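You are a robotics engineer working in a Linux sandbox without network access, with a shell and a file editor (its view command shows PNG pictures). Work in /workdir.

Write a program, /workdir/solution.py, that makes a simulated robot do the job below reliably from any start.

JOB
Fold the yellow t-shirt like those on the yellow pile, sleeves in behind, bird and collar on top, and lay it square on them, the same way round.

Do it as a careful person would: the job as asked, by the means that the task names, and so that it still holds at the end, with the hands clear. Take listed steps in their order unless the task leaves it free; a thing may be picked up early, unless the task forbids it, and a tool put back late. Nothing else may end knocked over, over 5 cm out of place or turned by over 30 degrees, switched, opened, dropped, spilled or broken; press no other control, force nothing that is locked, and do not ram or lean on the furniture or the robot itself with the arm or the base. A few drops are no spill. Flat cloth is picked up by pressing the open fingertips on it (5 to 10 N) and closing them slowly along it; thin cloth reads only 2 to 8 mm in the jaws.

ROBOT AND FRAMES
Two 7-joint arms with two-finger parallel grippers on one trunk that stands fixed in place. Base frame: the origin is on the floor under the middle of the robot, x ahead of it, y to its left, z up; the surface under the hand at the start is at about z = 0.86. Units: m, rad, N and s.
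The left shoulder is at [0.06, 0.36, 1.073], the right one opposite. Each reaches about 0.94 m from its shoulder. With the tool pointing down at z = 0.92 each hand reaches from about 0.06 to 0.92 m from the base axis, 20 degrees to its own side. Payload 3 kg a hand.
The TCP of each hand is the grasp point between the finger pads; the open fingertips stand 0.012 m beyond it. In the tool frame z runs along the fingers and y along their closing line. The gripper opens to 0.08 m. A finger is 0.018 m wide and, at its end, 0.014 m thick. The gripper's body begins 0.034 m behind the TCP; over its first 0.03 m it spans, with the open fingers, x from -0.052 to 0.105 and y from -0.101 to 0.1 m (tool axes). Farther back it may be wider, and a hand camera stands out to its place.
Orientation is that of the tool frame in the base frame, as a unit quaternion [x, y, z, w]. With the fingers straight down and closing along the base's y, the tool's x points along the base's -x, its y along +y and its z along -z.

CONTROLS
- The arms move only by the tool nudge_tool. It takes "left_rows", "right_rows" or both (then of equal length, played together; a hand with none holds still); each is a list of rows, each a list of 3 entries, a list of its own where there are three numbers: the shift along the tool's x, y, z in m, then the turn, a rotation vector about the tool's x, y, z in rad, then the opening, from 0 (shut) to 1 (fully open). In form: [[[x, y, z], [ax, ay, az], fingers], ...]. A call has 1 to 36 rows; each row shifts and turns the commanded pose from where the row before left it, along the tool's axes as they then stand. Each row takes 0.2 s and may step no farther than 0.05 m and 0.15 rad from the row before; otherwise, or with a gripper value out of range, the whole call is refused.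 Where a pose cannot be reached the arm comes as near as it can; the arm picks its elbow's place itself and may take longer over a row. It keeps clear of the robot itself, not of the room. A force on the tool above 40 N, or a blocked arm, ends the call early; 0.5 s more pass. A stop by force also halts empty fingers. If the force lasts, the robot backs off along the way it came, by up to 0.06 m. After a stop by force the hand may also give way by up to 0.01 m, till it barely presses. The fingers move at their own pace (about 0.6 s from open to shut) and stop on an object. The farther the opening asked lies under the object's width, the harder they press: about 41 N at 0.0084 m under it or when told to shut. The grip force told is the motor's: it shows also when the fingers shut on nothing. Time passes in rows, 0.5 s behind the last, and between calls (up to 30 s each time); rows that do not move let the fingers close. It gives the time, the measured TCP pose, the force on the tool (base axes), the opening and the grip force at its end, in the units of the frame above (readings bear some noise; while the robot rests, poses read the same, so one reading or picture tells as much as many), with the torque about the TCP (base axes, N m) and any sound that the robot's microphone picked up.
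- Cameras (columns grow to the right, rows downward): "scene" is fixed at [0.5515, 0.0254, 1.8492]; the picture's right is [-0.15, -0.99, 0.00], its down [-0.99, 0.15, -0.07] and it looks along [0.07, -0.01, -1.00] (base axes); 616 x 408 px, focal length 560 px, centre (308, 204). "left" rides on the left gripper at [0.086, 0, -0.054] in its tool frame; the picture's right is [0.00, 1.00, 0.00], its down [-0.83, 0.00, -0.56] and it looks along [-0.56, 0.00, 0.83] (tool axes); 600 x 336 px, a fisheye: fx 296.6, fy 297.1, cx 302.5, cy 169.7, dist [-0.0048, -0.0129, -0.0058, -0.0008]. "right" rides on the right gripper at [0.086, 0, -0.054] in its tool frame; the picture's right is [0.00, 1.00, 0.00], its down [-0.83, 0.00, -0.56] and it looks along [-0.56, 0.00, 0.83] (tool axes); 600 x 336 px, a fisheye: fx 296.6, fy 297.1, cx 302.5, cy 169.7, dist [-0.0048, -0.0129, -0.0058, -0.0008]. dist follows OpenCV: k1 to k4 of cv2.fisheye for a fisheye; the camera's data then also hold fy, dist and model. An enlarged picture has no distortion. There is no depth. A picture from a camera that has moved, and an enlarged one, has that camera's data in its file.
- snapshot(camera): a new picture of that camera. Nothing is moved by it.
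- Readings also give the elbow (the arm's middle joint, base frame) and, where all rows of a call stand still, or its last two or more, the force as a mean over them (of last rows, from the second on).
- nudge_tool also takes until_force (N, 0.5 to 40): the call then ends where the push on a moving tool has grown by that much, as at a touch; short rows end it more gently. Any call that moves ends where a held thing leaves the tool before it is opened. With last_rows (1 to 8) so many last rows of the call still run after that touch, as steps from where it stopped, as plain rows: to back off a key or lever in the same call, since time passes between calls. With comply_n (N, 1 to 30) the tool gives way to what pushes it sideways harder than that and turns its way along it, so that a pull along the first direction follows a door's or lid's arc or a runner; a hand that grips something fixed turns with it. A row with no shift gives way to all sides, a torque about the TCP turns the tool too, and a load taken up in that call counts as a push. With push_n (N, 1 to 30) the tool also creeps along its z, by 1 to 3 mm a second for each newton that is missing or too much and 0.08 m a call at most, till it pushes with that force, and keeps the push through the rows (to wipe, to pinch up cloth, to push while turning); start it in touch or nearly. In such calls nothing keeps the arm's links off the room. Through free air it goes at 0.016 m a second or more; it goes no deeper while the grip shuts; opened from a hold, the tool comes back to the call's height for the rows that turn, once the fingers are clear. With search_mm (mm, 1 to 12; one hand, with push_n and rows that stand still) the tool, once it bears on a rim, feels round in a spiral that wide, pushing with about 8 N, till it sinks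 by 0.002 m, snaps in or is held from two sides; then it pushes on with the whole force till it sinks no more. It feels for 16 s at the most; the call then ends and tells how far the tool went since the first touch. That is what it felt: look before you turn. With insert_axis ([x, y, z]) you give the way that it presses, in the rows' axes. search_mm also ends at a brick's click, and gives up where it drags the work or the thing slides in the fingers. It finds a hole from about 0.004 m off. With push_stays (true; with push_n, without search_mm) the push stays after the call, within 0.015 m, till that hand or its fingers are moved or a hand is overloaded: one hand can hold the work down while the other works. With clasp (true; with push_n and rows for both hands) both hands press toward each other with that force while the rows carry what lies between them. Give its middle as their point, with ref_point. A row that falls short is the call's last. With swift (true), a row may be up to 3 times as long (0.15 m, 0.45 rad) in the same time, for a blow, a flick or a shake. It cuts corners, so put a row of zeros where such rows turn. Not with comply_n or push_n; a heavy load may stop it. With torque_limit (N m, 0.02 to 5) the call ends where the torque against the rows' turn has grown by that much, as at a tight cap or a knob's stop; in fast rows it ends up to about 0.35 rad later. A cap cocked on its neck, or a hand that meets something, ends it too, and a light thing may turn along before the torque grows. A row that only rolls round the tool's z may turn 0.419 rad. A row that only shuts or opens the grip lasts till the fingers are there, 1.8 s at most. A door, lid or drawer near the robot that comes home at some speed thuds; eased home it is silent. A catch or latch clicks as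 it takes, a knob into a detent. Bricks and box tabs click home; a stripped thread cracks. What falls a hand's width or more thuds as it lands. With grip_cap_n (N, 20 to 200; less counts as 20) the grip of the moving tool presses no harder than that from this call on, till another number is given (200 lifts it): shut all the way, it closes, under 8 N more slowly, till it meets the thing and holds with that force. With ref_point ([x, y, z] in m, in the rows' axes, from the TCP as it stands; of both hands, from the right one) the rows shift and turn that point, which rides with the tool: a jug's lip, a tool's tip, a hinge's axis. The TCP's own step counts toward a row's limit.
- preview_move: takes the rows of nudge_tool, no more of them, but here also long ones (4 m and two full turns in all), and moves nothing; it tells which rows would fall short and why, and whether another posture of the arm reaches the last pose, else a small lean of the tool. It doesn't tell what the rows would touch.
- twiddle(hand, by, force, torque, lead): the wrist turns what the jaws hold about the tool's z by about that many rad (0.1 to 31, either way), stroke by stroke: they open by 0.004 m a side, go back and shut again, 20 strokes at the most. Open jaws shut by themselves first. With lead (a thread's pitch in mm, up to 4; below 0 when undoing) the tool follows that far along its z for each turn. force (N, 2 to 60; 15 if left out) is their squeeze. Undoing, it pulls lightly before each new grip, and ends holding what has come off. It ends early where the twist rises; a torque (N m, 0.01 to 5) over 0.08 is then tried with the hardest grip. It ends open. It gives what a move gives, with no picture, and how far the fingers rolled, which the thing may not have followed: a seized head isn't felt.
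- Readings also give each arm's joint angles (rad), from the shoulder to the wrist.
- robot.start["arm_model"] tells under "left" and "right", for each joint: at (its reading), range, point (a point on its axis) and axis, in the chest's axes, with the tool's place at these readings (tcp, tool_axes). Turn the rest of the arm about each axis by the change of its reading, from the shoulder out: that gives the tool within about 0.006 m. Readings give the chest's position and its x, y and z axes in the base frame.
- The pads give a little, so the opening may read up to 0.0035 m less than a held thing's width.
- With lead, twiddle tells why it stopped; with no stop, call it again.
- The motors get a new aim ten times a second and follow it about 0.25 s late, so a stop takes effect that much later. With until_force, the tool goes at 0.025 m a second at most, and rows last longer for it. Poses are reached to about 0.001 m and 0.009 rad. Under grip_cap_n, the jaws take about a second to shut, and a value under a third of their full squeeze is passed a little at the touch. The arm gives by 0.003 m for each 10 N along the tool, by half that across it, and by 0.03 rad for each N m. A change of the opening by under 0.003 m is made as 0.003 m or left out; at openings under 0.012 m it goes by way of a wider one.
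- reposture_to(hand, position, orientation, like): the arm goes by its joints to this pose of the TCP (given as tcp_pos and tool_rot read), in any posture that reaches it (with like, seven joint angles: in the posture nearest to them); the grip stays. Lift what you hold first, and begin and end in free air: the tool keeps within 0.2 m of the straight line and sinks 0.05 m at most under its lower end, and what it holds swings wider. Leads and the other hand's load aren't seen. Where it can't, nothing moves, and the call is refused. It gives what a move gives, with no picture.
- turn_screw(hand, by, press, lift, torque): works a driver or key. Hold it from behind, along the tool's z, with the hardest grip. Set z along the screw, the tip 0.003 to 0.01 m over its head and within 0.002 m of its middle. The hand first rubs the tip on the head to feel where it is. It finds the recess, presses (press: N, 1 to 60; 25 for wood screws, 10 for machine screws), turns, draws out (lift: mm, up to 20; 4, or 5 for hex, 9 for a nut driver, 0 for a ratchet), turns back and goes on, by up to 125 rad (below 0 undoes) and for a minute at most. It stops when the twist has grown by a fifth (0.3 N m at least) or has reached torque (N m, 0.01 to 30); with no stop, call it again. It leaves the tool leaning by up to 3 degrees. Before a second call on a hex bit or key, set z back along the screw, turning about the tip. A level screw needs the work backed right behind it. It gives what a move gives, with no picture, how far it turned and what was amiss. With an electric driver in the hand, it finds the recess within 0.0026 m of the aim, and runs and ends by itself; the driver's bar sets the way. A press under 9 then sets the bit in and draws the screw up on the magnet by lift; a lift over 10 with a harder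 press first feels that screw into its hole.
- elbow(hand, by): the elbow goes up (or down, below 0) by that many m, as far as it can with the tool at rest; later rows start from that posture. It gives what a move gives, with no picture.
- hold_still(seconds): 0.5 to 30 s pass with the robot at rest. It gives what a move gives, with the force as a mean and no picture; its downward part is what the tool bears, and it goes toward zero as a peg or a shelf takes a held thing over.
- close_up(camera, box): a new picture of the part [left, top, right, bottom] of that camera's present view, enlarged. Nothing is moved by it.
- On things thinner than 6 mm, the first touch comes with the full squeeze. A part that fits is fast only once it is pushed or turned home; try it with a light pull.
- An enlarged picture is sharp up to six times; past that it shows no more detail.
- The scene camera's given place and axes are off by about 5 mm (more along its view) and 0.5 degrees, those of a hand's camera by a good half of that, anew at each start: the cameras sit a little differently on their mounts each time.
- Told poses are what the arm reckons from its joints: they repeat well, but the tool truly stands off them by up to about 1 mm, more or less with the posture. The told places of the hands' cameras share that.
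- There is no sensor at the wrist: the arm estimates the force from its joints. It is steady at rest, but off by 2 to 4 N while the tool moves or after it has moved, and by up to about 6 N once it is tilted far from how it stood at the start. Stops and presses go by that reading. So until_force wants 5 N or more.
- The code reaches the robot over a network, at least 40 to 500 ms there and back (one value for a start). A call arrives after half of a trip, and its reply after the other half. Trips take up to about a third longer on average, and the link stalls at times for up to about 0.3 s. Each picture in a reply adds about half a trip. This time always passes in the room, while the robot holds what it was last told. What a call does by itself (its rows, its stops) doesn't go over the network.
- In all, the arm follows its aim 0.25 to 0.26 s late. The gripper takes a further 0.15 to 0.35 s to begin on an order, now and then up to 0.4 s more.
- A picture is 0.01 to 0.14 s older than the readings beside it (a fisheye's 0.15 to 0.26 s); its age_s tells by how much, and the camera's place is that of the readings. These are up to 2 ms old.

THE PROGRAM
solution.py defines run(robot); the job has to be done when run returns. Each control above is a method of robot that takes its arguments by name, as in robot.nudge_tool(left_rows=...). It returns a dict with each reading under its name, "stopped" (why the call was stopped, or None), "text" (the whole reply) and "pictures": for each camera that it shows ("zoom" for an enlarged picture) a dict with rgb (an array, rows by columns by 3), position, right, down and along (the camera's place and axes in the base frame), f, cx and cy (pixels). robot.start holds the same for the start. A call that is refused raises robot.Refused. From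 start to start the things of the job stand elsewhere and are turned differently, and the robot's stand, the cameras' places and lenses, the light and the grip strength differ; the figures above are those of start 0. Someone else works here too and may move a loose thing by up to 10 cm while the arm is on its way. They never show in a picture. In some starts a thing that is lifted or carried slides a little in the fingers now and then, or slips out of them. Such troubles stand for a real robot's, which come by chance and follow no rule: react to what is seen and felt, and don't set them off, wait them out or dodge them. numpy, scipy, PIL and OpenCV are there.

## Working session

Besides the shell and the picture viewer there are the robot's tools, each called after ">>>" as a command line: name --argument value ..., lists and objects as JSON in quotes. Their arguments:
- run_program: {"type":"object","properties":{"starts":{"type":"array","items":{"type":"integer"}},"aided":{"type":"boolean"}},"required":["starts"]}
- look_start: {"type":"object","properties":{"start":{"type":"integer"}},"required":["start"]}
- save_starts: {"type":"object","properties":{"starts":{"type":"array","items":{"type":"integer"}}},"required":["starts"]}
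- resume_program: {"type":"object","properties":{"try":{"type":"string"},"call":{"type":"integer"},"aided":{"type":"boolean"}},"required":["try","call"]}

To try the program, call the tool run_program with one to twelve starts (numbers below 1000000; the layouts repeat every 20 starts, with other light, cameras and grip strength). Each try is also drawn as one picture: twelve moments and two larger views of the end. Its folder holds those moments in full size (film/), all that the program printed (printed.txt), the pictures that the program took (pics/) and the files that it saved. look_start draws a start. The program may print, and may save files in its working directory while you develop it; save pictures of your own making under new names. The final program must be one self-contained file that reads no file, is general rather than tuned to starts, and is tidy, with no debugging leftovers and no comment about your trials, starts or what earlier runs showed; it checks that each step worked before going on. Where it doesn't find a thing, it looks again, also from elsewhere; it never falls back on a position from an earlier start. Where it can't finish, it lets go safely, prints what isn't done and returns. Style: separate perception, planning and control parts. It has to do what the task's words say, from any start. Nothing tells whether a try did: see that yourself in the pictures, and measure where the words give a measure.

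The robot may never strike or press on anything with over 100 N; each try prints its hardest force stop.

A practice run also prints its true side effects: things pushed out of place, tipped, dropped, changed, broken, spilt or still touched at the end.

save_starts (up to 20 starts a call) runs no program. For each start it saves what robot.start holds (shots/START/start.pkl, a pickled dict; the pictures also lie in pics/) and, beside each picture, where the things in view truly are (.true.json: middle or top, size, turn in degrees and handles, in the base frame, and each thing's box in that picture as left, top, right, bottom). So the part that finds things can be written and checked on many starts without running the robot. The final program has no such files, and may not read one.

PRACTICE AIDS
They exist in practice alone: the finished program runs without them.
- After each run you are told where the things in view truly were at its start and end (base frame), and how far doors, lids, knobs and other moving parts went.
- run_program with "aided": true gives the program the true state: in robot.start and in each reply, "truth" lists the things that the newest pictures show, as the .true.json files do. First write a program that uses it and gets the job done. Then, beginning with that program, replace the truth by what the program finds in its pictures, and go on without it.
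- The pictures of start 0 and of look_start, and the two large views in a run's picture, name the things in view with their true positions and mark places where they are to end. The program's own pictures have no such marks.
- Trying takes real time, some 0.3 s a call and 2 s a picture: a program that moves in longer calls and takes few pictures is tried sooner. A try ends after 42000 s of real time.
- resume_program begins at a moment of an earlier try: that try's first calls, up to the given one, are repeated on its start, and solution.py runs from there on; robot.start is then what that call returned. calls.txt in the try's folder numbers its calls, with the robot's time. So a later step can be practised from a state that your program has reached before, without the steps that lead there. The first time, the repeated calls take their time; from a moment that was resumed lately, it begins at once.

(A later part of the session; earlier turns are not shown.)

```bash
cd /workdir; sed -n 420,720p solution.py
```

```text
    for angle in np.arange(0, 0.8, 0.01):
        leaning = tilted(rotation, toward, angle)
        if stretch(hand, position, leaning) < REACH:
            break
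    return leaning


def look_pose(hand, target, height, yaw=0.0, tilt=0.16):
    """The pose whose camera faces a point from `height` above it; with more tilt it looks more steeply down."""
    rotation = tilted(tool_down(yaw), yaw, tilt)
    camera = target + height * np.append(-np.tan(0.5 - tilt) * unit(yaw), 1.0)
    position = camera - rotation.apply(CAMERA_IN_TOOL)
    return position, eased(hand, position, rotation)


def survey_poses(hand, mark):
    """Poses that show a mark from several sides and slants, and in several parts of the picture."""
    inward = -1 if hand == "left" else 1
    looks = ((0.14, 0.3, 0.0, 0.16), (-0.14, 0.3, 0.0, 0.16), (0.0, 0.26, 0.0, 0.42),
             (0.0, 0.22, 1.4, -0.25), (0.0, 0.26, 2.6, 0.16))
    return [look_pose(hand, mark + [0, aside, 0], height, inward * yaw, tilt) for aside, height, yaw, tilt in looks]


@dataclass(frozen=True)
class Hold:
    """Both hands on one crease. The jaws close across it and the cameras are on the outside."""
    centre: np.ndarray
    angle: float            # heading from the left hand to the right
    span: float
    z: float                # of the fingertips
    lean: float = 0.0       # wrists apart
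    pitch: float = 0.0      # wrists toward the right of the crease's heading

    @classmethod
    def between(cls, left, right, z, lean=0.0):
        return cls((left + right) / 2, heading(right - left), distance(left, right), z, lean)

    def wanted(self, hand):
        """A hand's TCP, as if its fingers pointed down, and its rotation."""
        outward = self.angle + (np.pi if hand == "left" else 0)
        rotation = tilted(tool_down(outward - np.pi), outward, self.lean)
        return (np.append(self.centre + self.span / 2 * unit(outward), self.z + TIP),
                tilted(rotation, self.angle - np.pi / 2, self.pitch))

    def pose(self, hand):
        position, rotation = self.wanted(hand)
        rotation = eased(hand, position, rotation)
        return position - TIP * (UP + rotation.apply(UP)), rotation

    def evened(self):
        """Both wrists pitched alike as far as the reach needs, since one that leans alone skews the cloth."""
        for pitch in np.arange(self.pitch, 1.0, 0.02):
            hold = self.at(0.02 * (np.sin(pitch) - np.sin(self.pitch)), pitch=pitch)
            if all(stretch(hand, *hold.wanted(hand)) < REACH for hand in HANDS):
                break
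        return hold

    def at(self, across=0.0, **changes):
        """The hold moved toward the right of the crease's heading."""
        return replace(self, centre=self.centre + across * unit(self.angle - np.pi / 2), **changes)

    def hover(self):
        return replace(self, z=self.z + 0.05)

    def aloof(self):
        """High above the hold, with the hands apart and more nearly abreast, where the arms have room."""
        return replace(self, z=self.z + 0.14, span=max(self.span, 0.28), pitch=0.0,
                       angle=self.angle - 0.25 * wrap(self.angle + np.pi / 2))

    def blend(self, other, share):
        return Hold(*((1 - share) * own + share * others for own, others in zip(astuple(self), astuple(other))))


@dataclass
class Fold:
    """The holds of one fold: where to pinch, the way up, and the way down."""
    pinch: Hold
    lift: list
    drape: list


def half_width(pile):
    return (pile.width - HEM_IN - TOP_IN) / 2


def crease_ends(shirt, side, pile):
    """The hem and shoulder pinches (s, t) of one side's crease."""
    hem, top = side * (pile.width / 2 - HEM_IN), side * (pile.width / 2 - TOP_IN)
    return np.array([[END_INSET, hem], [shirt.pattern.shoulder(top) - END_INSET, top]])


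def open_sides(shirt, pile):
    """The sides that still reach beyond their creases; none once the strip is about as narrow as the pile."""
    stations, creases = np.linspace(*crease_ends(shirt, 1, pile), 30).T
    edges = {side: np.array([shirt.edge(side, s) for s in stations]) for side in (1, -1)}
    if (edges[1] + edges[-1]).max() < pile.width + 0.016:
        return []
    return [side for side, edge in edges.items() if (edge > creases + 0.022).any()]


def leading_side(shirt):
    """The side to fold first: with the hands uncrossed on its crease, it lies to their left."""
    return 1 if np.cos(shirt.frame.angle + np.pi / 3) > 0 else -1


def side_pinch(shirt, side, pile, table):
    return Hold.between(*shirt.frame.world(crease_ends(shirt, side, pile)[::leading_side(shirt)]), table + 0.003)


def tuck(end, outward, table):
    """The last holds of a side fold, shallow so that the short flap at the hem is swept under."""
    return [end.at(-outward * behind, z=table + height, pitch=outward * PITCH)
            for behind, height in ((0.065, 0.048), (0.03, 0.024), (0.0, 0.016))]


def turning_fold(shirt, pile, table, opening):
    """Lift the shirt clear by its leading crease, turn it aslant for both arms, and drape it over the flap."""
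    side = leading_side(shirt)
    start = side_pinch(shirt, side, pile, table)
    centre, angle = WORK_LINE[side]
    clear_of_pile = np.clip(pile.corners[:, 1].min() - 0.135, -0.06, 0.0)
    end = replace(start, centre=np.add(centre, [0, clear_of_pile]), angle=angle)
    hang = half_width(pile) + shirt.pattern.sleeve_reach - opening / 2
    top = end.at(hang + 0.06, z=table + hang + 0.03)
    lift = [start.blend(top, 0.12).at(z=table + 0.15), start.blend(top, 0.35).at(z=table + hang + 0.015), top]
    return Fold(start, lift, [end.at(hang + 0.03, z=table + hang), *tuck(end, -1, table)])


def standing_fold(shirt, side, pile, table, opening):
    """Raise one crease toward the other till its sleeve hangs free, then drape it back over the flap."""
    start = side_pinch(shirt, side, pile, table)
    outward = -side * leading_side(shirt)
    high = table + shirt.pattern.sleeve_reach - half_width(pile) - opening / 2 + 0.02
    lift = [start.at(outward * (short - 2 * half_width(pile)), z=high) for short in (0.053, 0.038)]
    return Fold(start, lift, tuck(start, outward, table))


def waist_pinch(shirt, pile, table):
    """The hold across the strip, a pile's length from the collar, and the length of the part below it."""
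    strip = Slab.measure(shirt.outline, shirt.frame.angle)
    s = min(strip.length / 2 - pile.length - 0.002, -0.004)
    square = replace(shirt, frame=strip.frame)
    left, right = (strip.frame.world([s - side * SLANT, side * (square.edge(side, s) - EDGE_INSET)])
                   for side in (1, -1))
    lean = max(0.13, 8.6 * (0.121 - distance(left, right)))       # keeps the grippers' bodies apart
    return Hold.between(left, right, table + 0.008, lean), strip.length / 2 + s


def stacking_fold(start, lower_length, pile, opening):
    """Carry the halved strip to a lookout before the pile and on past it, and swing it down taut onto the pile."""
    hang = lower_length + 0.012 - opening / 2
    reach = hang + 0.035
    end = replace(start, centre=pile.frame.world([opening / 2 - 0.003 - pile.length / 2, 0]),
                  angle=start.angle + wrap(pile.frame.angle - AIM_OFF - np.pi / 2 - start.angle))

    def swung(swing):
        spread = np.clip(4 * swing / np.pi - 1, 0, 1)
        return end.at(-reach * (1 - np.sin(swing)), z=pile.top + 0.022 + (hang - 0.035) * np.cos(swing),
                      span=start.span - SLACK * (1 - spread), lean=start.lean + TOE_IN * (1 - 0.4 * spread),
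                      pitch=min(PITCH, 0.8 * swing))

    over = swung(0.0).at(z=pile.top + hang + 0.025)
    lookout = over.at(0.3, z=over.z + 0.04)
    lift = [start.blend(lookout, 0.05).at(z=start.z + hang + 0.04), start.blend(lookout, 0.2).at(z=lookout.z), lookout]
    return Fold(start, lift, [hold.evened() for hold in (over, *map(swung, np.linspace(0, np.pi / 2, 7)))])


def second_lookout(lookout):
    """From the hold before the pile, one past it, which shows what the hanging shirt hid."""
    return lookout.at(-0.28, z=lookout.z - 0.03)


def pat_holds(pile):
    """Where the fingertips press the folded shirt flat, from its fold toward its shoulders."""
    middle = Hold(pile.frame.origin, pile.frame.angle - np.pi / 2, span=0.115, z=pile.top + 0.028, lean=0.26)
    return [middle.at(share * pile.length) for share in (0.29, 0.06, -0.17)]


def pushing_holds(pile, side, s):
    """One hand's way in from beside the pile and up over its edge, against a jut at s; the other hand keeps off."""
    def hold(gap, height):
        left, right = (way * (pile.width / 2 + FINGER / 2 + (gap if way == side else CLEAR)) for way in (1, -1))
        middle = np.clip(s, -0.04, 0.03)
        return Hold.between(*pile.frame.world([[middle, left], [middle, right]]), pile.top + height)

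    return [hold(CLEAR, 0.0), hold(0.008, 0.0), hold(0.003, 0.007), hold(-0.012, 0.007)]


# ------------------------------------------------------------------- control

JAW = 0.08                                      # full opening
SIDE_OPENING, WAIST_OPENING = 0.035, 0.052      # of the jaws before a pinch
PAT_OPENING = 0.04
PINCH_N, PAT_N = 8, 12
JUT_OK = 0.02                                   # a smaller overhang is left, since pushing cloth in can pleat it
EMPTY, TWO_LAYERS, FOUR_LAYERS = 0.001, 0.002, 0.004            # what the shut jaws read
POSTURE = {"left": [0.5, 0.6, 0.0, 1.7, 0.0, 1.0, -0.8],        # the right elbow stays out to its side,
           "right": [-0.5, 1.15, 1.3, 1.4, -1.1, 1.3, -1.2]}    # which leaves room for the left hand
FIRST_LOOK = {"left": [0.6, 0.3], "right": [0.62, -0.18]}       # each hand searches its half of the table from here
PILE_LOOKS = ((0.34, 0.0, 0.16), (0.28, 0.0, 0.42),             # height, yaw and tilt of the left camera
              (0.21, 0.0, 0.42), (0.26, -2.6, 0.16), (0.24, 0.0, 0.16))
TABLE_Z = 0.86


class Arms:
    """Moves the hands along base-frame poses."""

    def __init__(self, robot):
        self.robot, self.reading = robot, robot.start
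        self.opening = JAW

    def pose(self, hand):
        return np.array(self.reading[f"{hand}_tcp_pos"]), Rotation.from_quat(self.reading[f"{hand}_tool_rot"])

    def least_width(self):
        return min(self.reading[f"{hand}_gripper_width"] for hand in HANDS)

    def call(self, control, **arguments):
        """Whether a call ran to its end; one that did not may be taken up again from the new readings.

        Cloth that settles in the jaws can read as a drop, so that stop counts only if the jaws are empty.
        """
        try:
            self.reading = control(**arguments)
        except self.robot.Refused:
            self.reading = self.robot.hold_still(seconds=0.5)
            return False
        stop = self.reading["stopped"]
        if stop and not ("left the tool" in stop and self.least_width() > EMPTY):
            raise Trouble(stop)
        return not stop

    def travel(self, hand, pose):
        """Through free air to a pose: into the arm's working posture if there is a way, else straight."""
        if not self.call(self.robot.reposture_to, hand=hand, position=pose[0].tolist(),
                         orientation=pose[1].as_quat().tolist(), like=POSTURE[hand]):
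            self.straight({hand: pose}, 0.035)

    def rows(self, hand, track):
        position, rotation = self.pose(hand)
        rows = []
        for next_position, next_rotation in track:
            rows.append([rotation.inv().apply(next_position - position).tolist(),
                         (rotation.inv() * next_rotation).as_rotvec().tolist(), self.opening / JAW])
            position, rotation = next_position, next_rotation
        return rows

    def play(self, tracks):
        """One row for each pose of the hands' tracks."""
        lead = next(iter(tracks))
        done = breaks = 0
        while done < len(tracks[lead]):
            part = {hand: track[done:done + 36] for hand, track in tracks.items()}
            rows = {f"{hand}_rows": self.rows(hand, track) for hand, track in part.items()}
            if self.call(self.robot.nudge_tool, **rows):
                done += 36
            elif breaks < 4:
                breaks += 1
                done += np.argmin([distance(self.pose(lead)[0], position) for position, _ in part[lead]])
            else:
                raise Trouble("a move could not be made")
        for hand, track in tracks.items():
            if distance(self.pose(hand)[0], track[-1][0]) > 0.012:
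                raise Trouble(f"the {hand} hand fell short")

    @staticmethod
    def sampled(poses_at, step):
        """The hands' tracks along poses_at(0..1), in steps no longer than given."""
        count = 1
        while True:
            poses = [poses_at(share) for share in np.linspace(0, 1, count + 1)]
            worst = max(max(distance(a[hand][0], b[hand][0]) / step, (a[hand][1].inv() * b[hand][1]).magnitude() / 0.11)
                        for a, b in zip(poses, poses[1:]) for hand in a)
            if worst <= 1:
                return {hand: [pose[hand] for pose in poses[1:]] for hand in poses[0]}
            count = int(np.ceil(count * worst))

    def straight(self, targets, step):
        def between(hand, share):
            start, end = self.pose(hand), targets[hand]
            turn = (start[1].inv() * end[1]).as_rotvec()
            return start[0] + share * (end[0] - start[0]), start[1] * Rotation.from_rotvec(share * turn)

        self.play(self.sampled(lambda share: {hand: between(hand, share) for hand in targets}, step))

    def shift(self, shifts):
        """Hands straight by so much, without turning."""
        self.straight({hand: (self.pose(hand)[0] + shifts[hand], self.pose(hand)[1]) for hand in shifts}, 0.03)

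    def reach(self, hold, step):
        """Both hands straight to a hold."""
        self.straight({hand: hold.pose(hand) for hand in HANDS}, step)

    def approach(self, hold, opening, order=HANDS):
        """One hand after the other to high above a hold, then both down to just over it, with the jaws set."""
        for hand in order:
            self.travel(hand, hold.aloof().pose(hand))
        self.opening = opening
        self.follow([hold.aloof(), hold.at(z=hold.z + 0.08), hold.hover()], 0.035)

    def follow(self, holds, step):
```

```bash
cd /workdir; sed -n 720,1021p solution.py
```

```text
    def follow(self, holds, step):
        """Both hands from the first hold, where they are, through the others."""
        legs = [self.sampled(lambda share: {hand: start.blend(end, share).pose(hand) for hand in HANDS}, step)
                for start, end in zip(holds, holds[1:])]
        self.play({hand: [pose for leg in legs for pose in leg[hand]] for hand in HANDS})

    def set_jaws(self, opening, count=1, **options):
        """Both jaws to an opening, in `count` rows that stand still."""
        self.opening = float(opening)
        rows = [[[0, 0, 0], [0, 0, 0], self.opening / JAW]] * count
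        if not any(self.call(self.robot.nudge_tool, left_rows=rows, right_rows=rows, **options) for _ in range(4)):
            raise Trouble("the jaws could not be worked")

    def press(self, force):
        """Both hands down till they bear on what is under them."""
        for _ in range(4):
            self.set_jaws(self.opening, 9, push_n=force)
            if all(self.reading[f"{hand}_wrist_force"][2] > 0.65 * force for hand in HANDS):
                return
        raise Trouble("the fingertips found nothing to press on")

    def slide(self, opening, force):
        """Press the fingertips on the cloth and slide them to an opening: closing gathers it, opening spreads it."""
        self.press(force)
        for step in np.linspace(self.opening, opening, 6)[1:]:
            self.set_jaws(step, push_n=force)


class Folder:
    """The job, step by step."""

    def __init__(self, robot):
        self.robot, self.arms = robot, Arms(robot)
        self.mounts = {hand: np.zeros(7) for hand in HANDS}
        self.table = TABLE_Z
        self.pattern = self.shape = self.pile = None
        self.shirt_at = np.array(FIRST_LOOK["right"])

    # Looking

    def view(self, hand, z):
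        picture = self.robot.snapshot(camera=hand)["pictures"][hand]
        return TopView(corrected(picture, self.mounts[hand]), z, self.arms.opening == JAW)

    def search(self, hand, near, z, height, fits, name):
        """The nearest whole patch that fits, looking from one place after another."""
        places = [near + offset for offset in ([0, 0], [0, 0], [0, 0.15], [0, -0.15], [-0.1, 0], [0.1, 0])]
        for index, place in enumerate(places):
            self.arms.travel(hand, look_pose(hand, np.append(place, z), height))
            patches = sorted(filter(fits, self.view(hand, z).patches()), key=lambda patch: distance(patch.centre, near))
            if patches and patches[0].whole:
                return patches[0]
            if patches and index == 0:
                places[1] = patches[0].centre
        raise Trouble(f"{name} is not to be seen")

    def find_shirt_patch(self):
        patch = self.search("right", self.shirt_at, self.table + 0.005, 0.48,
                            lambda patch: patch.area > 0.04, "the shirt")
        self.shirt_at = patch.centre
        return patch

    def find_pile_patch(self, near, z):
        return self.search("left", near, z, 0.34, lambda patch: patch.bird and patch.area < 0.05, "the pile")

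    def survey_mark(self, hand, find, z, height_spread):
        """Calibrate a hand's camera on the bird that `find` gives, and return that bird's position."""
        for _ in range(3):
            mark, sightings = np.append(find(), z), []
            for pose in survey_poses(hand, mark):
                self.arms.travel(hand, pose)
                view = self.view(hand, z)
                near = [bird.centre for bird in view.birds() if distance(bird.centre, mark[:2]) < 0.04]
                sightings += [(view, place) for place in near[:1]]
            if len(sightings) >= 3:
                error, mark, miss = calibrate(sightings, height_spread)
                if miss < 2.0:
                    self.mounts[hand] = error
                    break
        return mark

    def measure_pile(self, near, top):
        """Measure the pile from one place after another, till two views of it agree."""
        centre, found = self.find_pile_patch(near, top).centre, []
        for height, yaw, tilt in PILE_LOOKS:
            self.arms.travel("left", look_pose("left", np.append(centre, top), height, yaw, tilt))
            pile = Pile.seen_in(self.view("left", top), centre)
            if pile and any(pile.shift_to(other) < 0.008 for other in found):
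                self.pile = pile
                return
            if pile:
                centre = pile.frame.origin
                found.append(pile)
        raise Trouble("the pile could not be measured")

    def survey(self):
        """Calibrate both hands' cameras, and measure the pile and the spread-out shirt."""
        def pile_mark():
            return self.find_pile_patch(np.array(FIRST_LOOK["left"]), self.table + 0.04).bird.centre

        def shirt_mark():
            patch = self.find_shirt_patch()
            return (patch.bird or patch).centre

        self.arms.set_jaws(JAW)
        mark = self.survey_mark("left", pile_mark, self.table + 0.04, 0.03)
        self.measure_pile(mark[:2], mark[2])
        self.survey_mark("right", shirt_mark, self.table + 0.005, 0.003)
        for _ in range(3):
            patch = self.find_shirt_patch()
            self.pattern = patch.bird and Pattern.measure(patch)
            if self.pattern:
                self.shape = self.pattern.outline
                return
        raise Trouble("the shirt does not lie spread out and face up")

    def stand_back(self):
        """The hands open and up to their lookouts, the one farther from its own first."""
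        poses = {"left": look_pose("left", np.append(self.pile.frame.origin, self.pile.top), 0.34),
                 "right": look_pose("right", np.append(self.shirt_at, self.table + 0.005), 0.48)}
        for hand in sorted(HANDS, key=lambda hand: -distance(self.arms.pose(hand)[0][:2], poses[hand][0][:2])):
            self.arms.travel(hand, poses[hand])
        self.arms.set_jaws(JAW)

    def look(self):
        """The shirt as it lies now; the pile is measured anew if it has been moved."""
        self.stand_back()
        seen = self.pile.placed_by(self.view("left", self.pile.top))
        if seen is None or self.pile.shift_to(seen) > 0.012:
            self.measure_pile(self.pile.frame.origin, self.pile.top)
        for _ in range(2):
            shirt = Shirt.locate(self.pattern, self.shape, self.find_shirt_patch())
            if shirt:
                self.shape = shirt.shape
                return shirt
        raise Trouble("the shirt's front no longer lies flat")

    def glimpse_pile(self):
        """The pile as each of the hands' cameras finds it while the shirt hangs between them."""
        found = [self.pile.placed_by(self.view(hand, self.pile.top)) for hand in HANDS]
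        return [pile for pile in found if pile]

    def packet_from(self, aside):
        """The patch of the pile with the shirt on it, from straight above a place beside its middle."""
        z, frame = self.pile.top + 0.02, self.pile.frame
        self.arms.travel("left", look_pose("left", np.append(frame.world([0, aside]), z), 0.28, tilt=0.42))
        patches = self.view("left", z).patches()
        if not patches:
            raise Trouble("the folded shirt is not to be seen")
        return min(patches, key=lambda patch: distance(patch.centre, frame.origin))

    def inspect(self):
        self.stand_back()
        rims = {side: self.packet_from(side * self.pile.width / 2).outline for side in (-1, 1)}
        return Packet(self.pile, self.packet_from(0.0), rims)

    # Handling

    def pinch(self, hold, opening, least, shirt):
        """Pinch up the cloth at a hold and give the opening this took: a thin pinch is spread out and made wider."""
        arms = self.arms
        arms.approach(hold, opening, HANDS[::-1])
        if max(self.view(hand, hold.z).mismatch(shirt.outline) for hand in HANDS) > 0.2:
            raise Trouble("the shirt has been moved")
        for wider in (0.0, 0.008):
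            arms.follow([hold.hover(), hold.at(z=hold.z + 0.008)], 0.02)
            if wider:
                arms.slide(opening + wider, PINCH_N)
            arms.slide(0.0, PINCH_N)
            arms.reach(hold.hover(), 0.015)
            if arms.least_width() >= least:
                break
        if arms.least_width() < EMPTY:
            raise Trouble("the fingers do not get the cloth")
        return opening + wider

    def drape(self, holds, opening):
        """From the first hold, where the hands are, down to the last; let go, and draw the fingers off the crease."""
        arms, end = self.arms, holds[-1]
        if arms.least_width() < EMPTY:
            raise Trouble("the cloth has slipped out")
        arms.follow(holds[:-2], 0.024)
        arms.follow(holds[-3:], 0.016)
        arms.set_jaws(opening)
        off = end.at(0.022 * np.sign(end.pitch), z=end.z + 0.025)
        above = off.at(z=off.z + 0.02)
        arms.follow([end, off, above], 0.015)
        arms.follow([above, above.aloof()], 0.03)

    def pat_flat(self):
        arms = self.arms
        arms.opening = PAT_OPENING
        for hold in pat_holds(self.pile):
            above = hold.at(z=hold.z + 0.028)
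            arms.reach(above, 0.025)
            arms.reach(hold, 0.025)
            arms.press(PAT_N)
            arms.reach(above, 0.02)
        arms.follow([above, above.aloof()], 0.03)

    def push_in(self, side, s):
        """Push the cloth that juts over one side of the pile back onto it."""
        arms = self.arms
        beside, *inward = pushing_holds(self.pile, side, s)
        arms.approach(beside, PAT_OPENING)
        arms.follow([beside.hover(), beside], 0.02)
        arms.follow([beside, *inward], 0.005)
        arms.follow([inward[-1], beside.at(z=inward[-1].z + 0.004), beside.at(z=beside.z + 0.1)], 0.015)

    def let_go(self):
        """Set down whatever the hands hold, open them and lift them clear."""
        arms = self.arms
        if arms.opening == 0:
            drops = {}
            for hand in HANDS:
                position = arms.pose(hand)[0]
                floor = self.pile.top + 0.02 if distance(position[:2], self.pile.frame.origin) < 0.2 else self.table
                drops[hand] = min(0.0, floor + 0.028 - position[2]) * UP
            try:
                arms.shift(drops)
            finally:
                arms.set_jaws(SIDE_OPENING)
        arms.shift({hand: max(0.0, self.table + 0.17 - arms.pose(hand)[0][2]) * UP for hand in HANDS})

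    # The steps

    def fold_side(self, shirt, sides):
        if len(sides) == 2:
            fold, step = turning_fold(shirt, self.pile, self.table, SIDE_OPENING), 0.035
        else:
            fold, step = standing_fold(shirt, sides[0], self.pile, self.table, SIDE_OPENING), 0.02
        opening = self.pinch(fold.pinch, SIDE_OPENING, TWO_LAYERS, shirt)
        self.arms.follow([fold.pinch.hover(), *fold.lift], step)
        self.drape([fold.lift[-1], *fold.drape], opening)

    def stack(self, shirt):
        """Halve the strip onto the pile, wherever that stands when the hands get there."""
        arms = self.arms
        start, lower_length = waist_pinch(shirt, self.pile, self.table)
        opening = self.pinch(start, WAIST_OPENING, FOUR_LAYERS, shirt)
        fold = stacking_fold(start, lower_length, self.pile, opening)
        arms.follow([start.hover(), fold.lift[0]], 0.025)
        arms.follow(fold.lift, 0.025)
        here = fold.lift[-1]
        for _ in range(2):
            seen = self.glimpse_pile()
            if not seen:
                here = second_lookout(here)
                arms.follow([fold.lift[-1], here], 0.02)
                seen = self.glimpse_pile()
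            if not seen or min(map(self.pile.shift_to, seen)) < 0.015:
                break
            self.pile = seen[0]
            fold = stacking_fold(start, lower_length, self.pile, opening)
            arms.follow([here, fold.lift[-1]], 0.02)
            here = fold.lift[-1]
        arms.follow([here, fold.drape[0]], 0.024)
        self.drape(fold.drape, opening)

    def fold_and_stack(self):
        """Look, make whichever fold is due, and look again, till the shirt is on the pile."""
        for _ in range(8):
            shirt = self.look()
            sides = open_sides(shirt, self.pile)
            try:
                if not sides:
                    return self.stack(shirt)
                self.fold_side(shirt, sides)
            except Trouble as trouble:
                print("Trying again:", trouble)
                self.let_go()
        raise Trouble("the folds did not come right")

    def neaten(self):
        """Pat the shirt flat and look at it; push in a side that juts out, and pat and look again."""
        for pushes_left in (2, 1, 0):
            self.pat_flat()
            packet = self.inspect()
            jut, side, s = packet.jut
            if not (pushes_left and JUT_OK < jut < CLEAR - 0.004):
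                break
            self.push_in(side, s)
        faults = packet.faults()
        if faults:
            raise Trouble("the shirt lies on the pile, but " + " and ".join(faults))


def run(robot):
    folder = Folder(robot)
    steps = {"finding the shirt and the pile": folder.survey, "folding the shirt onto the pile": folder.fold_and_stack,
             "making it lie neatly": folder.neaten}
    for index, step in enumerate(steps.values()):
        try:
            step()
        except Exception as trouble:        # whatever went wrong, the hands must still be drawn clear
            print(f"Not done: {', '.join(list(steps)[index:])} ({trouble}).")
            try:
                folder.let_go()
            except Trouble as more:
                print("The hands could not be drawn clear:", more)
            return
    print("Done: the shirt lies folded on the pile.")
```

```bash
cd /workdir; cat dev/final.py; echo ------; cat dev/lie.py; echo ------; cat /tmp/t2.py; echo -----; python dev/final.py 040; python dev/lie.py 040; python /tmp/t2.py 040
```

```text
"""Measures and end sheet of clean-build runs, by replaying their pictures. usage: final.py BATCH"""
import sys,glob,json,pickle,io,contextlib; sys.path.insert(0,'/workdir/dev')
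import numpy as np, cv2, main as M
from scipy.spatial.transform import Rotation
from strips import load, local_view
from multiprocessing import Pool
class R:
    class Refused(Exception): pass
    def __init__(s,d):
        s.start=pickle.load(open('/workdir/shots/0/start.pkl','rb')); s.st=dict(s.start,stopped=None,text='')
        s.pics={h:sorted(glob.glob(d+f'/pics/*_{h}.png'))[1:] for h in M.HANDS}
    def snapshot(s,camera):
        L=s.pics[camera]; f=L.pop(0) if len(L)>1 else L[0]
        return {**s.st,'pictures':{camera:load(f[:-4])}}
    def reposture_to(s,hand,position,orientation,like):
        s.st[hand+'_tcp_pos']=position; s.st[hand+'_tool_rot']=orientation; return dict(s.st)
    def nudge_tool(s,push_n=0,**kw):
        for h in M.HANDS:
            p=np.array(s.st[h+'_tcp_pos']); r=Rotation.from_quat(s.st[h+'_tool_rot'])
            for a,b,c in kw.get(h+'_rows') or []: p=p+r.apply(a); r=r*Rotation.from_rotvec(b); s.st[h+'_gripper_width']=max(0.006,c*0.08)
            s.st[h+'_tcp_pos']=p.tolist(); s.st[h+'_tool_rot']=r.as_quat().tolist(); s.st[h+'_wrist_force']=[0,0,push_n]
        return dict(s.st)
def one(d):
    n=int(d.split('start')[1])%20; f=M.Folder(R(d)); txt=[d[9:]]
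    try:
        f.survey(); old=f.look; last=[]
        f.look=lambda: last.append(old()) or last[-1]
        with contextlib.redirect_stdout(io.StringIO()): f.fold_and_stack()
        txt.append('pile %.0fx%.0f looks %d strip %s'%(1000*f.pile.length,1000*f.pile.width,len(last),[round(1000*(last[-1].edge(1,s)+last[-1].edge(-1,s))) for s in (0.02,0.17,0.31)]))
    except Exception as e: txt.append(repr(e))
    T=json.load(open(f'shots/{n}/pics/000_left.true.json'))['things']+json.load(open(f'shots/{n}/pics/000_scene.true.json'))['things']
    pl=max([x for x in T if x['name'].startswith('folded')],key=lambda x:x['centre'][2]); fr=M.Frame(np.array(pl['centre'][:2]),np.radians(pl['yaw']+90))
    P=[M.corrected(load(p[:-4]),f.mounts['left']) for p in sorted(glob.glob(d+'/pics/*_left.png'))[-3:]]
    pk=[min(M.TopView(p,0.925).patches(),key=lambda e:M.distance(e.centre,fr.origin)) for p in P]
    own=M.Slab.measure(pk[2].outline,fr.angle); st=fr.local(pk[2].outline); o=own.frame.local(pk[2].outline)
    over=np.r_[st[:,0].max()-0.089,-st[:,0].min()-0.089,fr.local(pk[1].outline)[:,1].max()-0.0815,-fr.local(pk[0].outline)[:,1].min()-0.0815]
    txt.append('| size %.0fx%.0f turn %.0f° over pile (collar,fold,left,right) %s beyond own %.0f bird %s'%(1000*np.ptp(o[:,0]),1000*np.ptp(o[:,1]),np.degrees(M.wrap(own.frame.angle-fr.angle)),np.int32(np.round(1000*over)),1000*(np.abs(o)-[own.length/2,own.width/2]).max(),pk[2].bird and np.int32(np.round(1000*fr.local(pk[2].bird.centre)))))
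    import square; txt.append('\n      len wid fill side 2-98 widths turn '+' '.join('%d'%round(x) for x in square.shape(min(M.TopView(P[2],0.922).patches(),key=lambda e:M.distance(e.centre,fr.origin)).outline,fr)))
    im=local_view(P[2],0.925,fr,0.12,0.12,0.0009)[...,::-1].copy(); c=im.shape[0]/2
    for a,b,col in ((0.089,0.0815,(255,255,255)),(0.114,0.1065,(0,0,255))): cv2.rectangle(im,(int(c-b/0.0009),int(c-a/0.0009)),(int(c+b/0.0009),int(c+a/0.0009)),col,1)
    cv2.putText(im,d.split('_')[1],(2,12),0,0.45,(255,255,0),1)
    half=im.shape[1]//2; rims=np.hstack([local_view(P[1],0.925,fr,0.12,0.12,0.0009)[:,:half],local_view(P[0],0.925,fr,0.12,0.12,0.0009)[:,half:]])[...,::-1]
    return ' '.join(txt),np.vstack([im,rims])
if __name__=='__main__':
    out=Pool(2).map(one,sorted(glob.glob(f'runs/{sys.argv[1]}_start*'),key=lambda d:int(d.split('start')[1])))
    print('\n'.join(o[0] for o in out)); ims=[o[1] for o in out]; cols=min(6,len(ims))
    while len(ims)%cols: ims.append(np.zeros_like(ims[0]))
    cv2.imwrite('/tmp/m.png',np.vstack([np.hstack(ims[i:i+cols]) for i in range(0,len(ims),cols)]))
------
"""What the program itself would measure of the end state. usage: lie.py BATCH..."""
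import sys,glob,json,pickle; sys.path.insert(0,'/workdir/dev')
import numpy as np, main as M, final as F
from strips import load
from multiprocessing import Pool
def one(d):
    f=M.Folder(F.R(d)); f.survey(); pile=f.pile; fr=pile.frame
    P=[M.corrected(load(p[:-4]),f.mounts['left']) for p in sorted(glob.glob(d+'/pics/*_left.png'))[-3:]]
    pk=[min(M.TopView(p,pile.top+0.02).patches(),key=lambda e:M.distance(e.centre,fr.origin)) for p in P]
    return d,pile,pk,f.pattern
if __name__=='__main__':
    for b in sys.argv[1:]:
        out=Pool(2).map(one,sorted(glob.glob(f'runs/{b}_start*'),key=lambda d:int(d.split('start')[1])))
        pickle.dump(out,open(f'/tmp/lie{b}.pkl','wb'))
------
import sys,pickle,time; sys.path.insert(0,'/workdir/dev')
import numpy as np, main as M
for b in sys.argv[1:]:
  for d,pile,pk,pat in pickle.load(open(f'/tmp/lie{b}.pkl','rb')):
    p=M.Packet(pile,pk[2],{-1:pk[0].outline,1:pk[1].outline})
    print(d[5:],'%4.0f'%(1000*p.skew),np.round(np.array(p.jut)*[1000,1,1000]),p.faults())
-----multiprocessing.pool.RemoteTraceback: 
"""
Traceback (most recent call last):
  File "/workdir/dev/final.py", line 34, in one
    pk=[min(M.TopView(p,0.925).patches(),key=lambda e:M.distance(e.centre,fr.origin)) for p in P]
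        ~~~^^^^^^^^^^^^^^^^^^^^^^^^^^^^^^^^^^^^^^^^^^^^^^^^^^^^^^^^^^^^^^^^^^^^^^^^^^
ValueError: min() iterable argument is empty
"""

The above exception was the direct cause of the following exception:

Traceback (most recent call last):
  File "/workdir/dev/final.py", line 45, in <module>
    out=Pool(2).map(one,sorted(glob.glob(f'runs/{sys.argv[1]}_start*'),key=lambda d:int(d.split('start')[1])))
ValueError: min() iterable argument is empty
multiprocessing.pool.RemoteTraceback: 
"""
Traceback (most recent call last):
  File "/workdir/dev/lie.py", line 9, in one
    pk=[min(M.TopView(p,pile.top+0.02).patches(),key=lambda e:M.distance(e.centre,fr.origin)) for p in P]
        ~~~^^^^^^^^^^^^^^^^^^^^^^^^^^^^^^^^^^^^^^^^^^^^^^^^^^^^^^^^^^^^^^^^^^^^^^^^^^^^^^^^^^
ValueError: min() iterable argument is empty
"""

The above exception was the direct cause of the following exception:

Traceback (most recent call last):
  File "/workdir/dev/lie.py", line 13, in <module>
    out=Pool(2).map(one,sorted(glob.glob(f'runs/{b}_start*'),key=lambda d:int(d.split('start')[1])))
ValueError: min() iterable argument is empty
Traceback (most recent call last):
  File "/tmp/t2.py", line 4, in <module>
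    for d,pile,pk,pat in pickle.load(open(f'/tmp/lie{b}.pkl','rb')):
                                     ~~~~^^^^^^^^^^^^^^^^^^^^^^^^^
FileNotFoundError: [Errno 2] No such file or directory: '/tmp/lie040.pkl'
```

```bash
cd /workdir; for d in runs/040_*; do echo $d $(ls $d) $(ls $d/pics | wc -l); done; ls runs/040_start343/pics | head; cat runs/040_start343/printed.txt; tail -5 runs/040_start343/calls.txt
```

```text
runs/040_start340 calls.txt film film.png pics printed.txt solution.py 72
runs/040_start341 calls.txt film film.png pics printed.txt solution.py 72
runs/040_start342 calls.txt film film.png pics printed.txt solution.py 72
runs/040_start343 pics printed.txt solution.py 62
runs/040_start345 calls.txt film film.png pics printed.txt solution.py 72
runs/040_start346 calls.txt film film.png pics printed.txt solution.py 72
runs/040_start350 calls.txt film film.png pics printed.txt solution.py 72
runs/040_start351 calls.txt film film.png pics printed.txt solution.py 72
runs/040_start357 calls.txt film film.png pics printed.txt solution.py 72
runs/040_start358 calls.txt film film.png pics printed.txt solution.py 72
000_left.json
000_left.png
000_right.json
000_right.png
000_scene.json
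000_scene.png
003_left.json
003_left.png
006_left.json
006_left.pngtail: cannot open 'runs/040_start343/calls.txt' for reading: No such file or directory
```

View /workdir/runs/040_start342/film.png

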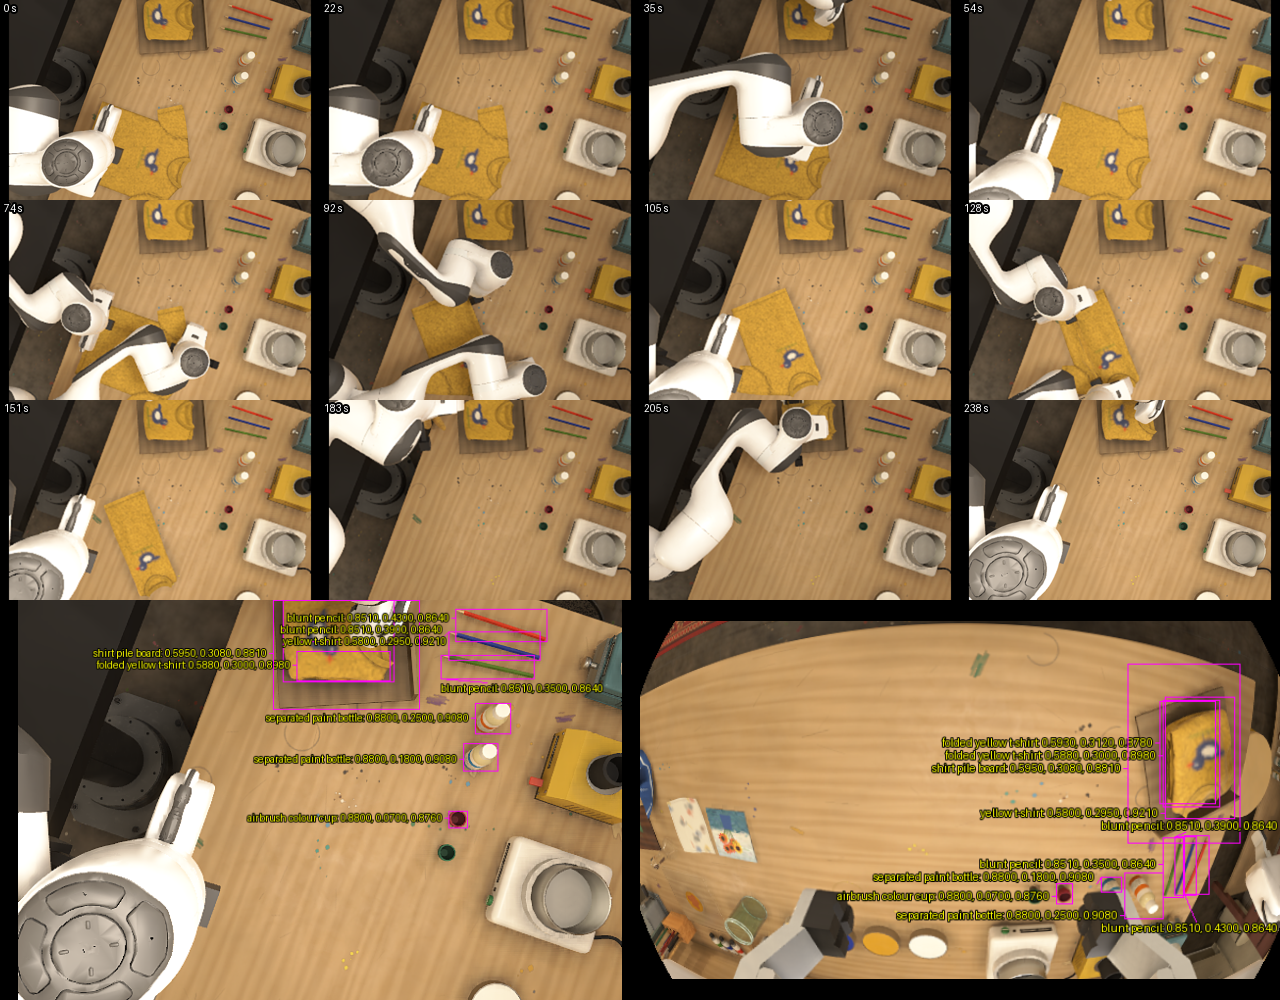

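```bash
cd /workdir; sed -i "s#glob.glob(f'runs/{sys.argv\[1\]}_start\*')#[p[:-10] for p in glob.glob(f'runs/{sys.argv[1]}_start*/calls.txt')]#" dev/final.py; sed -i "s#glob.glob(f'runs/{b}_start\*')#[p[:-10] for p in glob.glob(f'runs/{b}_start*/calls.txt')]#" dev/lie.py; python dev/final.py 040; python dev/lie.py 040; python /tmp/t2.py 040; ls runs/040_start343/pics/*.png | tr '\n' ' '; echo; ls runs/040_start342/pics/*.png | xargs -n1 basename | tr '\n' ' '; ls -la --time-style=full-iso runs/040_start343/pics | tail -4;  ls -la --time-style=full-iso runs/040_start34*/printed.txt
```

```text
start340 pile 172x156 looks 3 strip [142, 140, 141] | size 184x158 turn 3° over pile (collar,fold,left,right) [ 3  6  6 -3] beyond own 8 bird [-27   4] 
      len wid fill side 2-98 widths turn 186 160 83 8 16 138 140 148 155 3
start341 pile 172x158 looks 3 strip [141, 145, 138] | size 180x159 turn -1° over pile (collar,fold,left,right) [ 0  1  4 -1] beyond own 6 bird [-21   2] 
      len wid fill side 2-98 widths turn 183 161 87 6 12 144 145 152 160 -1
start342 pile 172x159 looks 3 strip [146, 142, 137] | size 177x157 turn -1° over pile (collar,fold,left,right) [-2  1  5  6] beyond own 5 bird [-29 -10] 
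      len wid fill side 2-98 widths turn 179 159 87 5 11 141 147 153 157 -1
start345 pile 172x158 looks 3 strip [145, 144, 145] | size 180x157 turn 3° over pile (collar,fold,left,right) [-1  4  9 -4] beyond own 5 bird [-33   4] 
      len wid fill side 2-98 widths turn 183 159 86 5 13 142 144 152 158 3
start346 pile 173x158 looks 3 strip [148, 145, 145] | size 179x152 turn -3° over pile (collar,fold,left,right) [-7  7  2 -1] beyond own 4 bird [-36   3] 
      len wid fill side 2-98 widths turn 181 153 87 4 11 143 141 149 153 -3
start350 pile 171x157 looks 3 strip [143, 143, 139] | size 178x163 turn -4° over pile (collar,fold,left,right) [1 2 1 9] beyond own 7 bird [-29   0] 
      len wid fill side 2-98 widths turn 180 165 85 7 10 142 143 154 162 -4
start351 pile 173x159 looks 3 strip [139, 141, 136] | size 178x173 turn -1° over pile (collar,fold,left,right) [ 0  1  6 11] beyond own 10 bird [-22  -5] 
      len wid fill side 2-98 widths turn 180 175 82 10 12 138 144 157 172 -1
start357 pile 173x159 looks 3 strip [147, 141, 136] | size 181x173 turn -2° over pile (collar,fold,left,right) [-4  5 12  5] beyond own 9 bird [-25   7] 
      len wid fill side 2-98 widths turn 183 174 83 9 12 144 147 161 172 -2
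start358 pile 172x159 looks 3 strip [147, 146, 144] | size 181x154 turn 1° over pile (collar,fold,left,right) [-2  5  7 -4] beyond own 3 bird [-31  -4] 
      len wid fill side 2-98 widths turn 183 155 88 3 13 148 150 153 152 1
040_start340    8 [ 8.  1. 57.] []
040_start341   -1 [ 4.  1. 27.] []
040_start342  -20 [ 9. -1. 53.] ['its collar is off the middle']
040_start345    3 [10.  1. 38.] []
040_start346   -2 [ 4.  1. 10.] []
040_start350   -1 [12. -1. 54.] []
040_start351   -6 [12. -1. 54.] []
040_start357    1 [12.  1. 51.] []
040_start358   -6 [8. 1. 9.] []
runs/040_start343/pics/000_left.png runs/040_start343/pics/000_right.png runs/040_start343/pics/000_scene.png runs/040_start343/pics/003_left.png runs/040_start343/pics/006_left.png runs/040_start343/pics/008_left.png runs/040_start343/pics/011_left.png runs/040_start343/pics/013_left.png runs/040_start343/pics/016_left.png runs/040_start343/pics/018_left.png runs/040_start343/pics/021_left.png runs/040_start343/pics/023_left.png runs/040_start343/pics/026_right.png runs/040_start343/pics/028_right.png runs/040_start343/pics/031_right.png runs/040_start343/pics/033_right.png runs/040_start343/pics/036_right.png runs/040_start343/pics/038_right.png runs/040_start343/pics/041_right.png runs/040_start343/pics/045_left.png runs/040_start343/pics/048_right.png runs/040_start343/pics/054_left.png runs/040_start343/pics/055_right.png runs/040_start343/pics/078_left.png runs/040_start343/pics/081_right.png runs/040_start343/pics/086_left.png runs/040_start343/pics/087_right.png runs/040_start343/pics/109_left.png runs/040_start343/pics/111_right.png runs/040_start343/pics/116_left.png runs/040_start343/pics/117_right.png 
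000_left.png 000_right.png 000_scene.png 003_left.png 005_left.png 008_left.png 010_left.png 013_left.png 015_left.png 018_left.png 020_left.png 022_left.png 025_right.png 028_right.png 030_right.png 033_right.png 035_right.png 038_right.png 040_right.png 045_left.png 047_right.png 053_left.png 054_right.png 078_left.png 080_right.png 085_left.png 086_right.png 109_left.png 111_right.png 116_left.png 117_right.png 131_left.png 132_right.png 160_left.png 162_left.png 164_left.png -rw-r--r-- 1 agent agent    283 1970-01-01 00:00:00.000000000 +0000 116_left.json
-rw-r--r-- 1 agent agent 294494 1970-01-01 00:00:00.000000000 +0000 116_left.png
-rw-r--r-- 1 agent agent    276 1970-01-01 00:00:00.000000000 +0000 117_right.json
-rw-r--r-- 1 agent agent 238572 1970-01-01 00:00:00.000000000 +0000 117_right.png
-rw-r--r-- 1 agent agent 41 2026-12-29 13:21:10.788933767 +0000 runs/040_start340/printed.txt
-rw-r--r-- 1 agent agent 41 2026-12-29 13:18:32.528940874 +0000 runs/040_start341/printed.txt
-rw-r--r-- 1 agent agent 95 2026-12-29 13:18:12.400941778 +0000 runs/040_start342/printed.txt
-rw-r--r-- 1 agent agent  0 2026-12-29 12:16:07.952413190 +0000 runs/040_start343/printed.txt
-rw-r--r-- 1 agent agent 41 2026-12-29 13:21:43.400932302 +0000 runs/040_start345/printed.txt
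-rw-r--r-- 1 agent agent 41 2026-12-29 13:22:38.100929846 +0000 runs/040_start346/printed.txt
```

View /tmp/m.png

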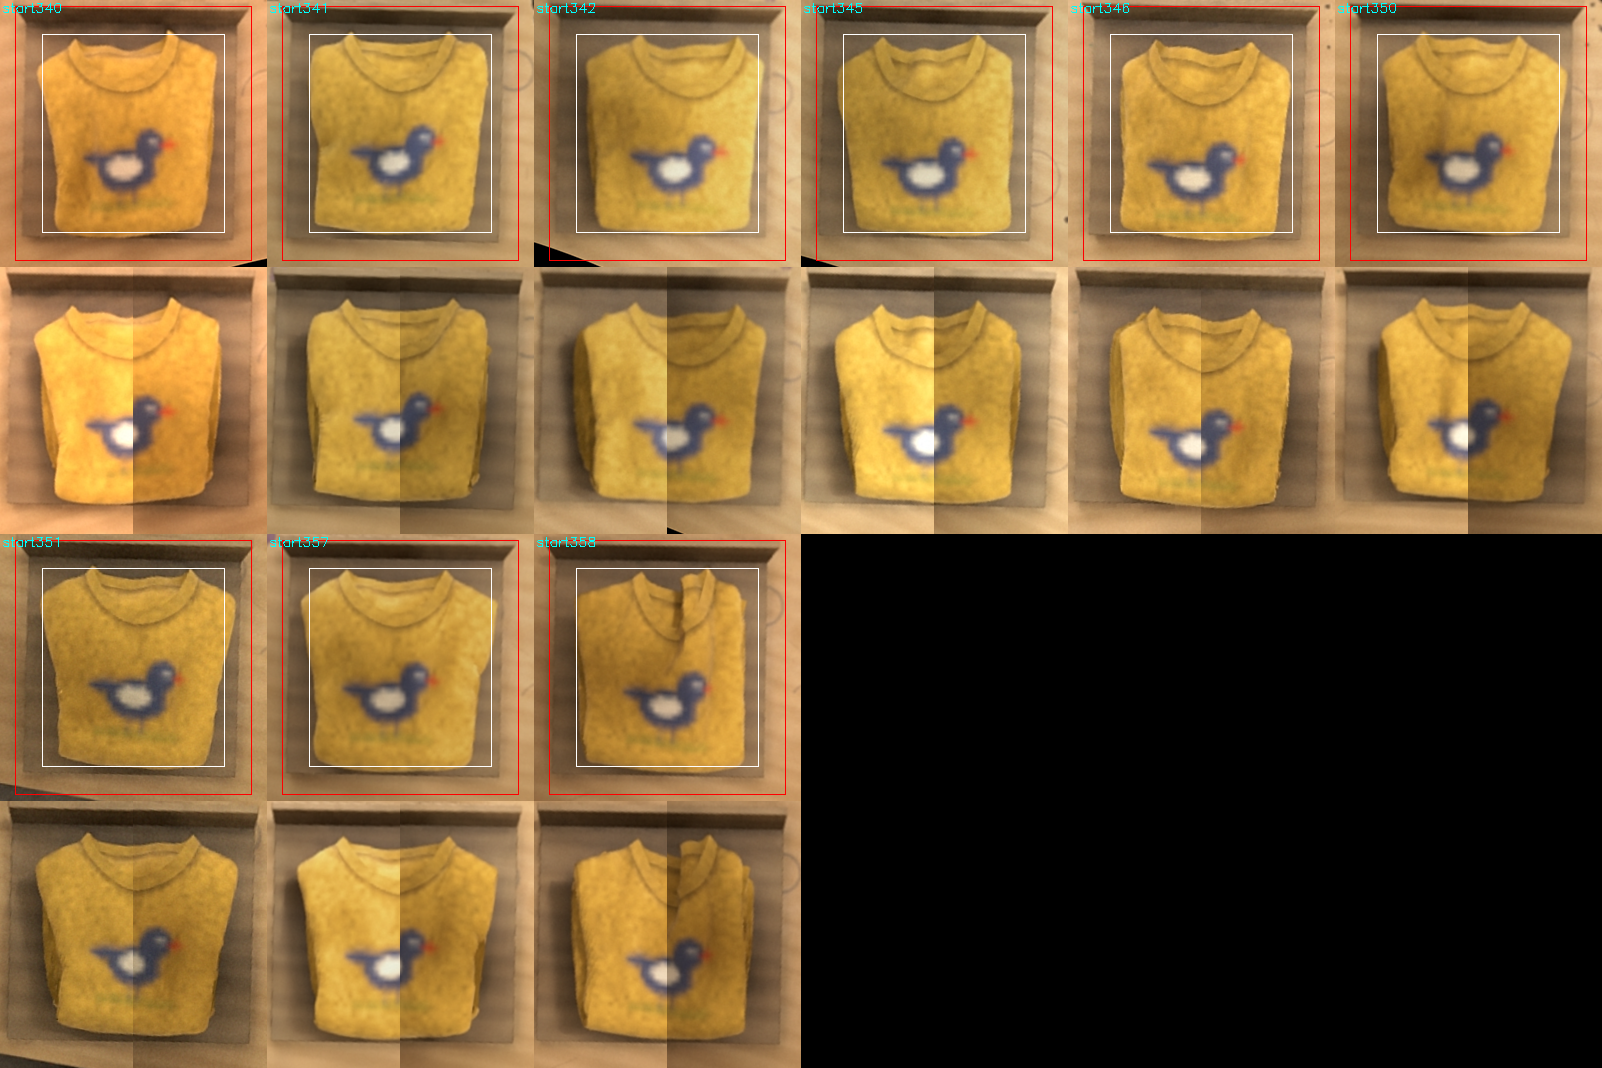

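```bash
cd /workdir; python - <<'E'
import cv2,numpy as np
a=[cv2.imread(f'runs/040_start343/pics/{n}.png') for n in ('111_right','116_left','117_right')]
b=[cv2.imread(f'runs/040_start342/pics/{n}.png') for n in ('160_left','162_left','164_left')]
cv2.imwrite('/tmp/a.png',np.vstack([np.hstack(a),np.hstack(b)]))
E
```

```text
(no output)
```

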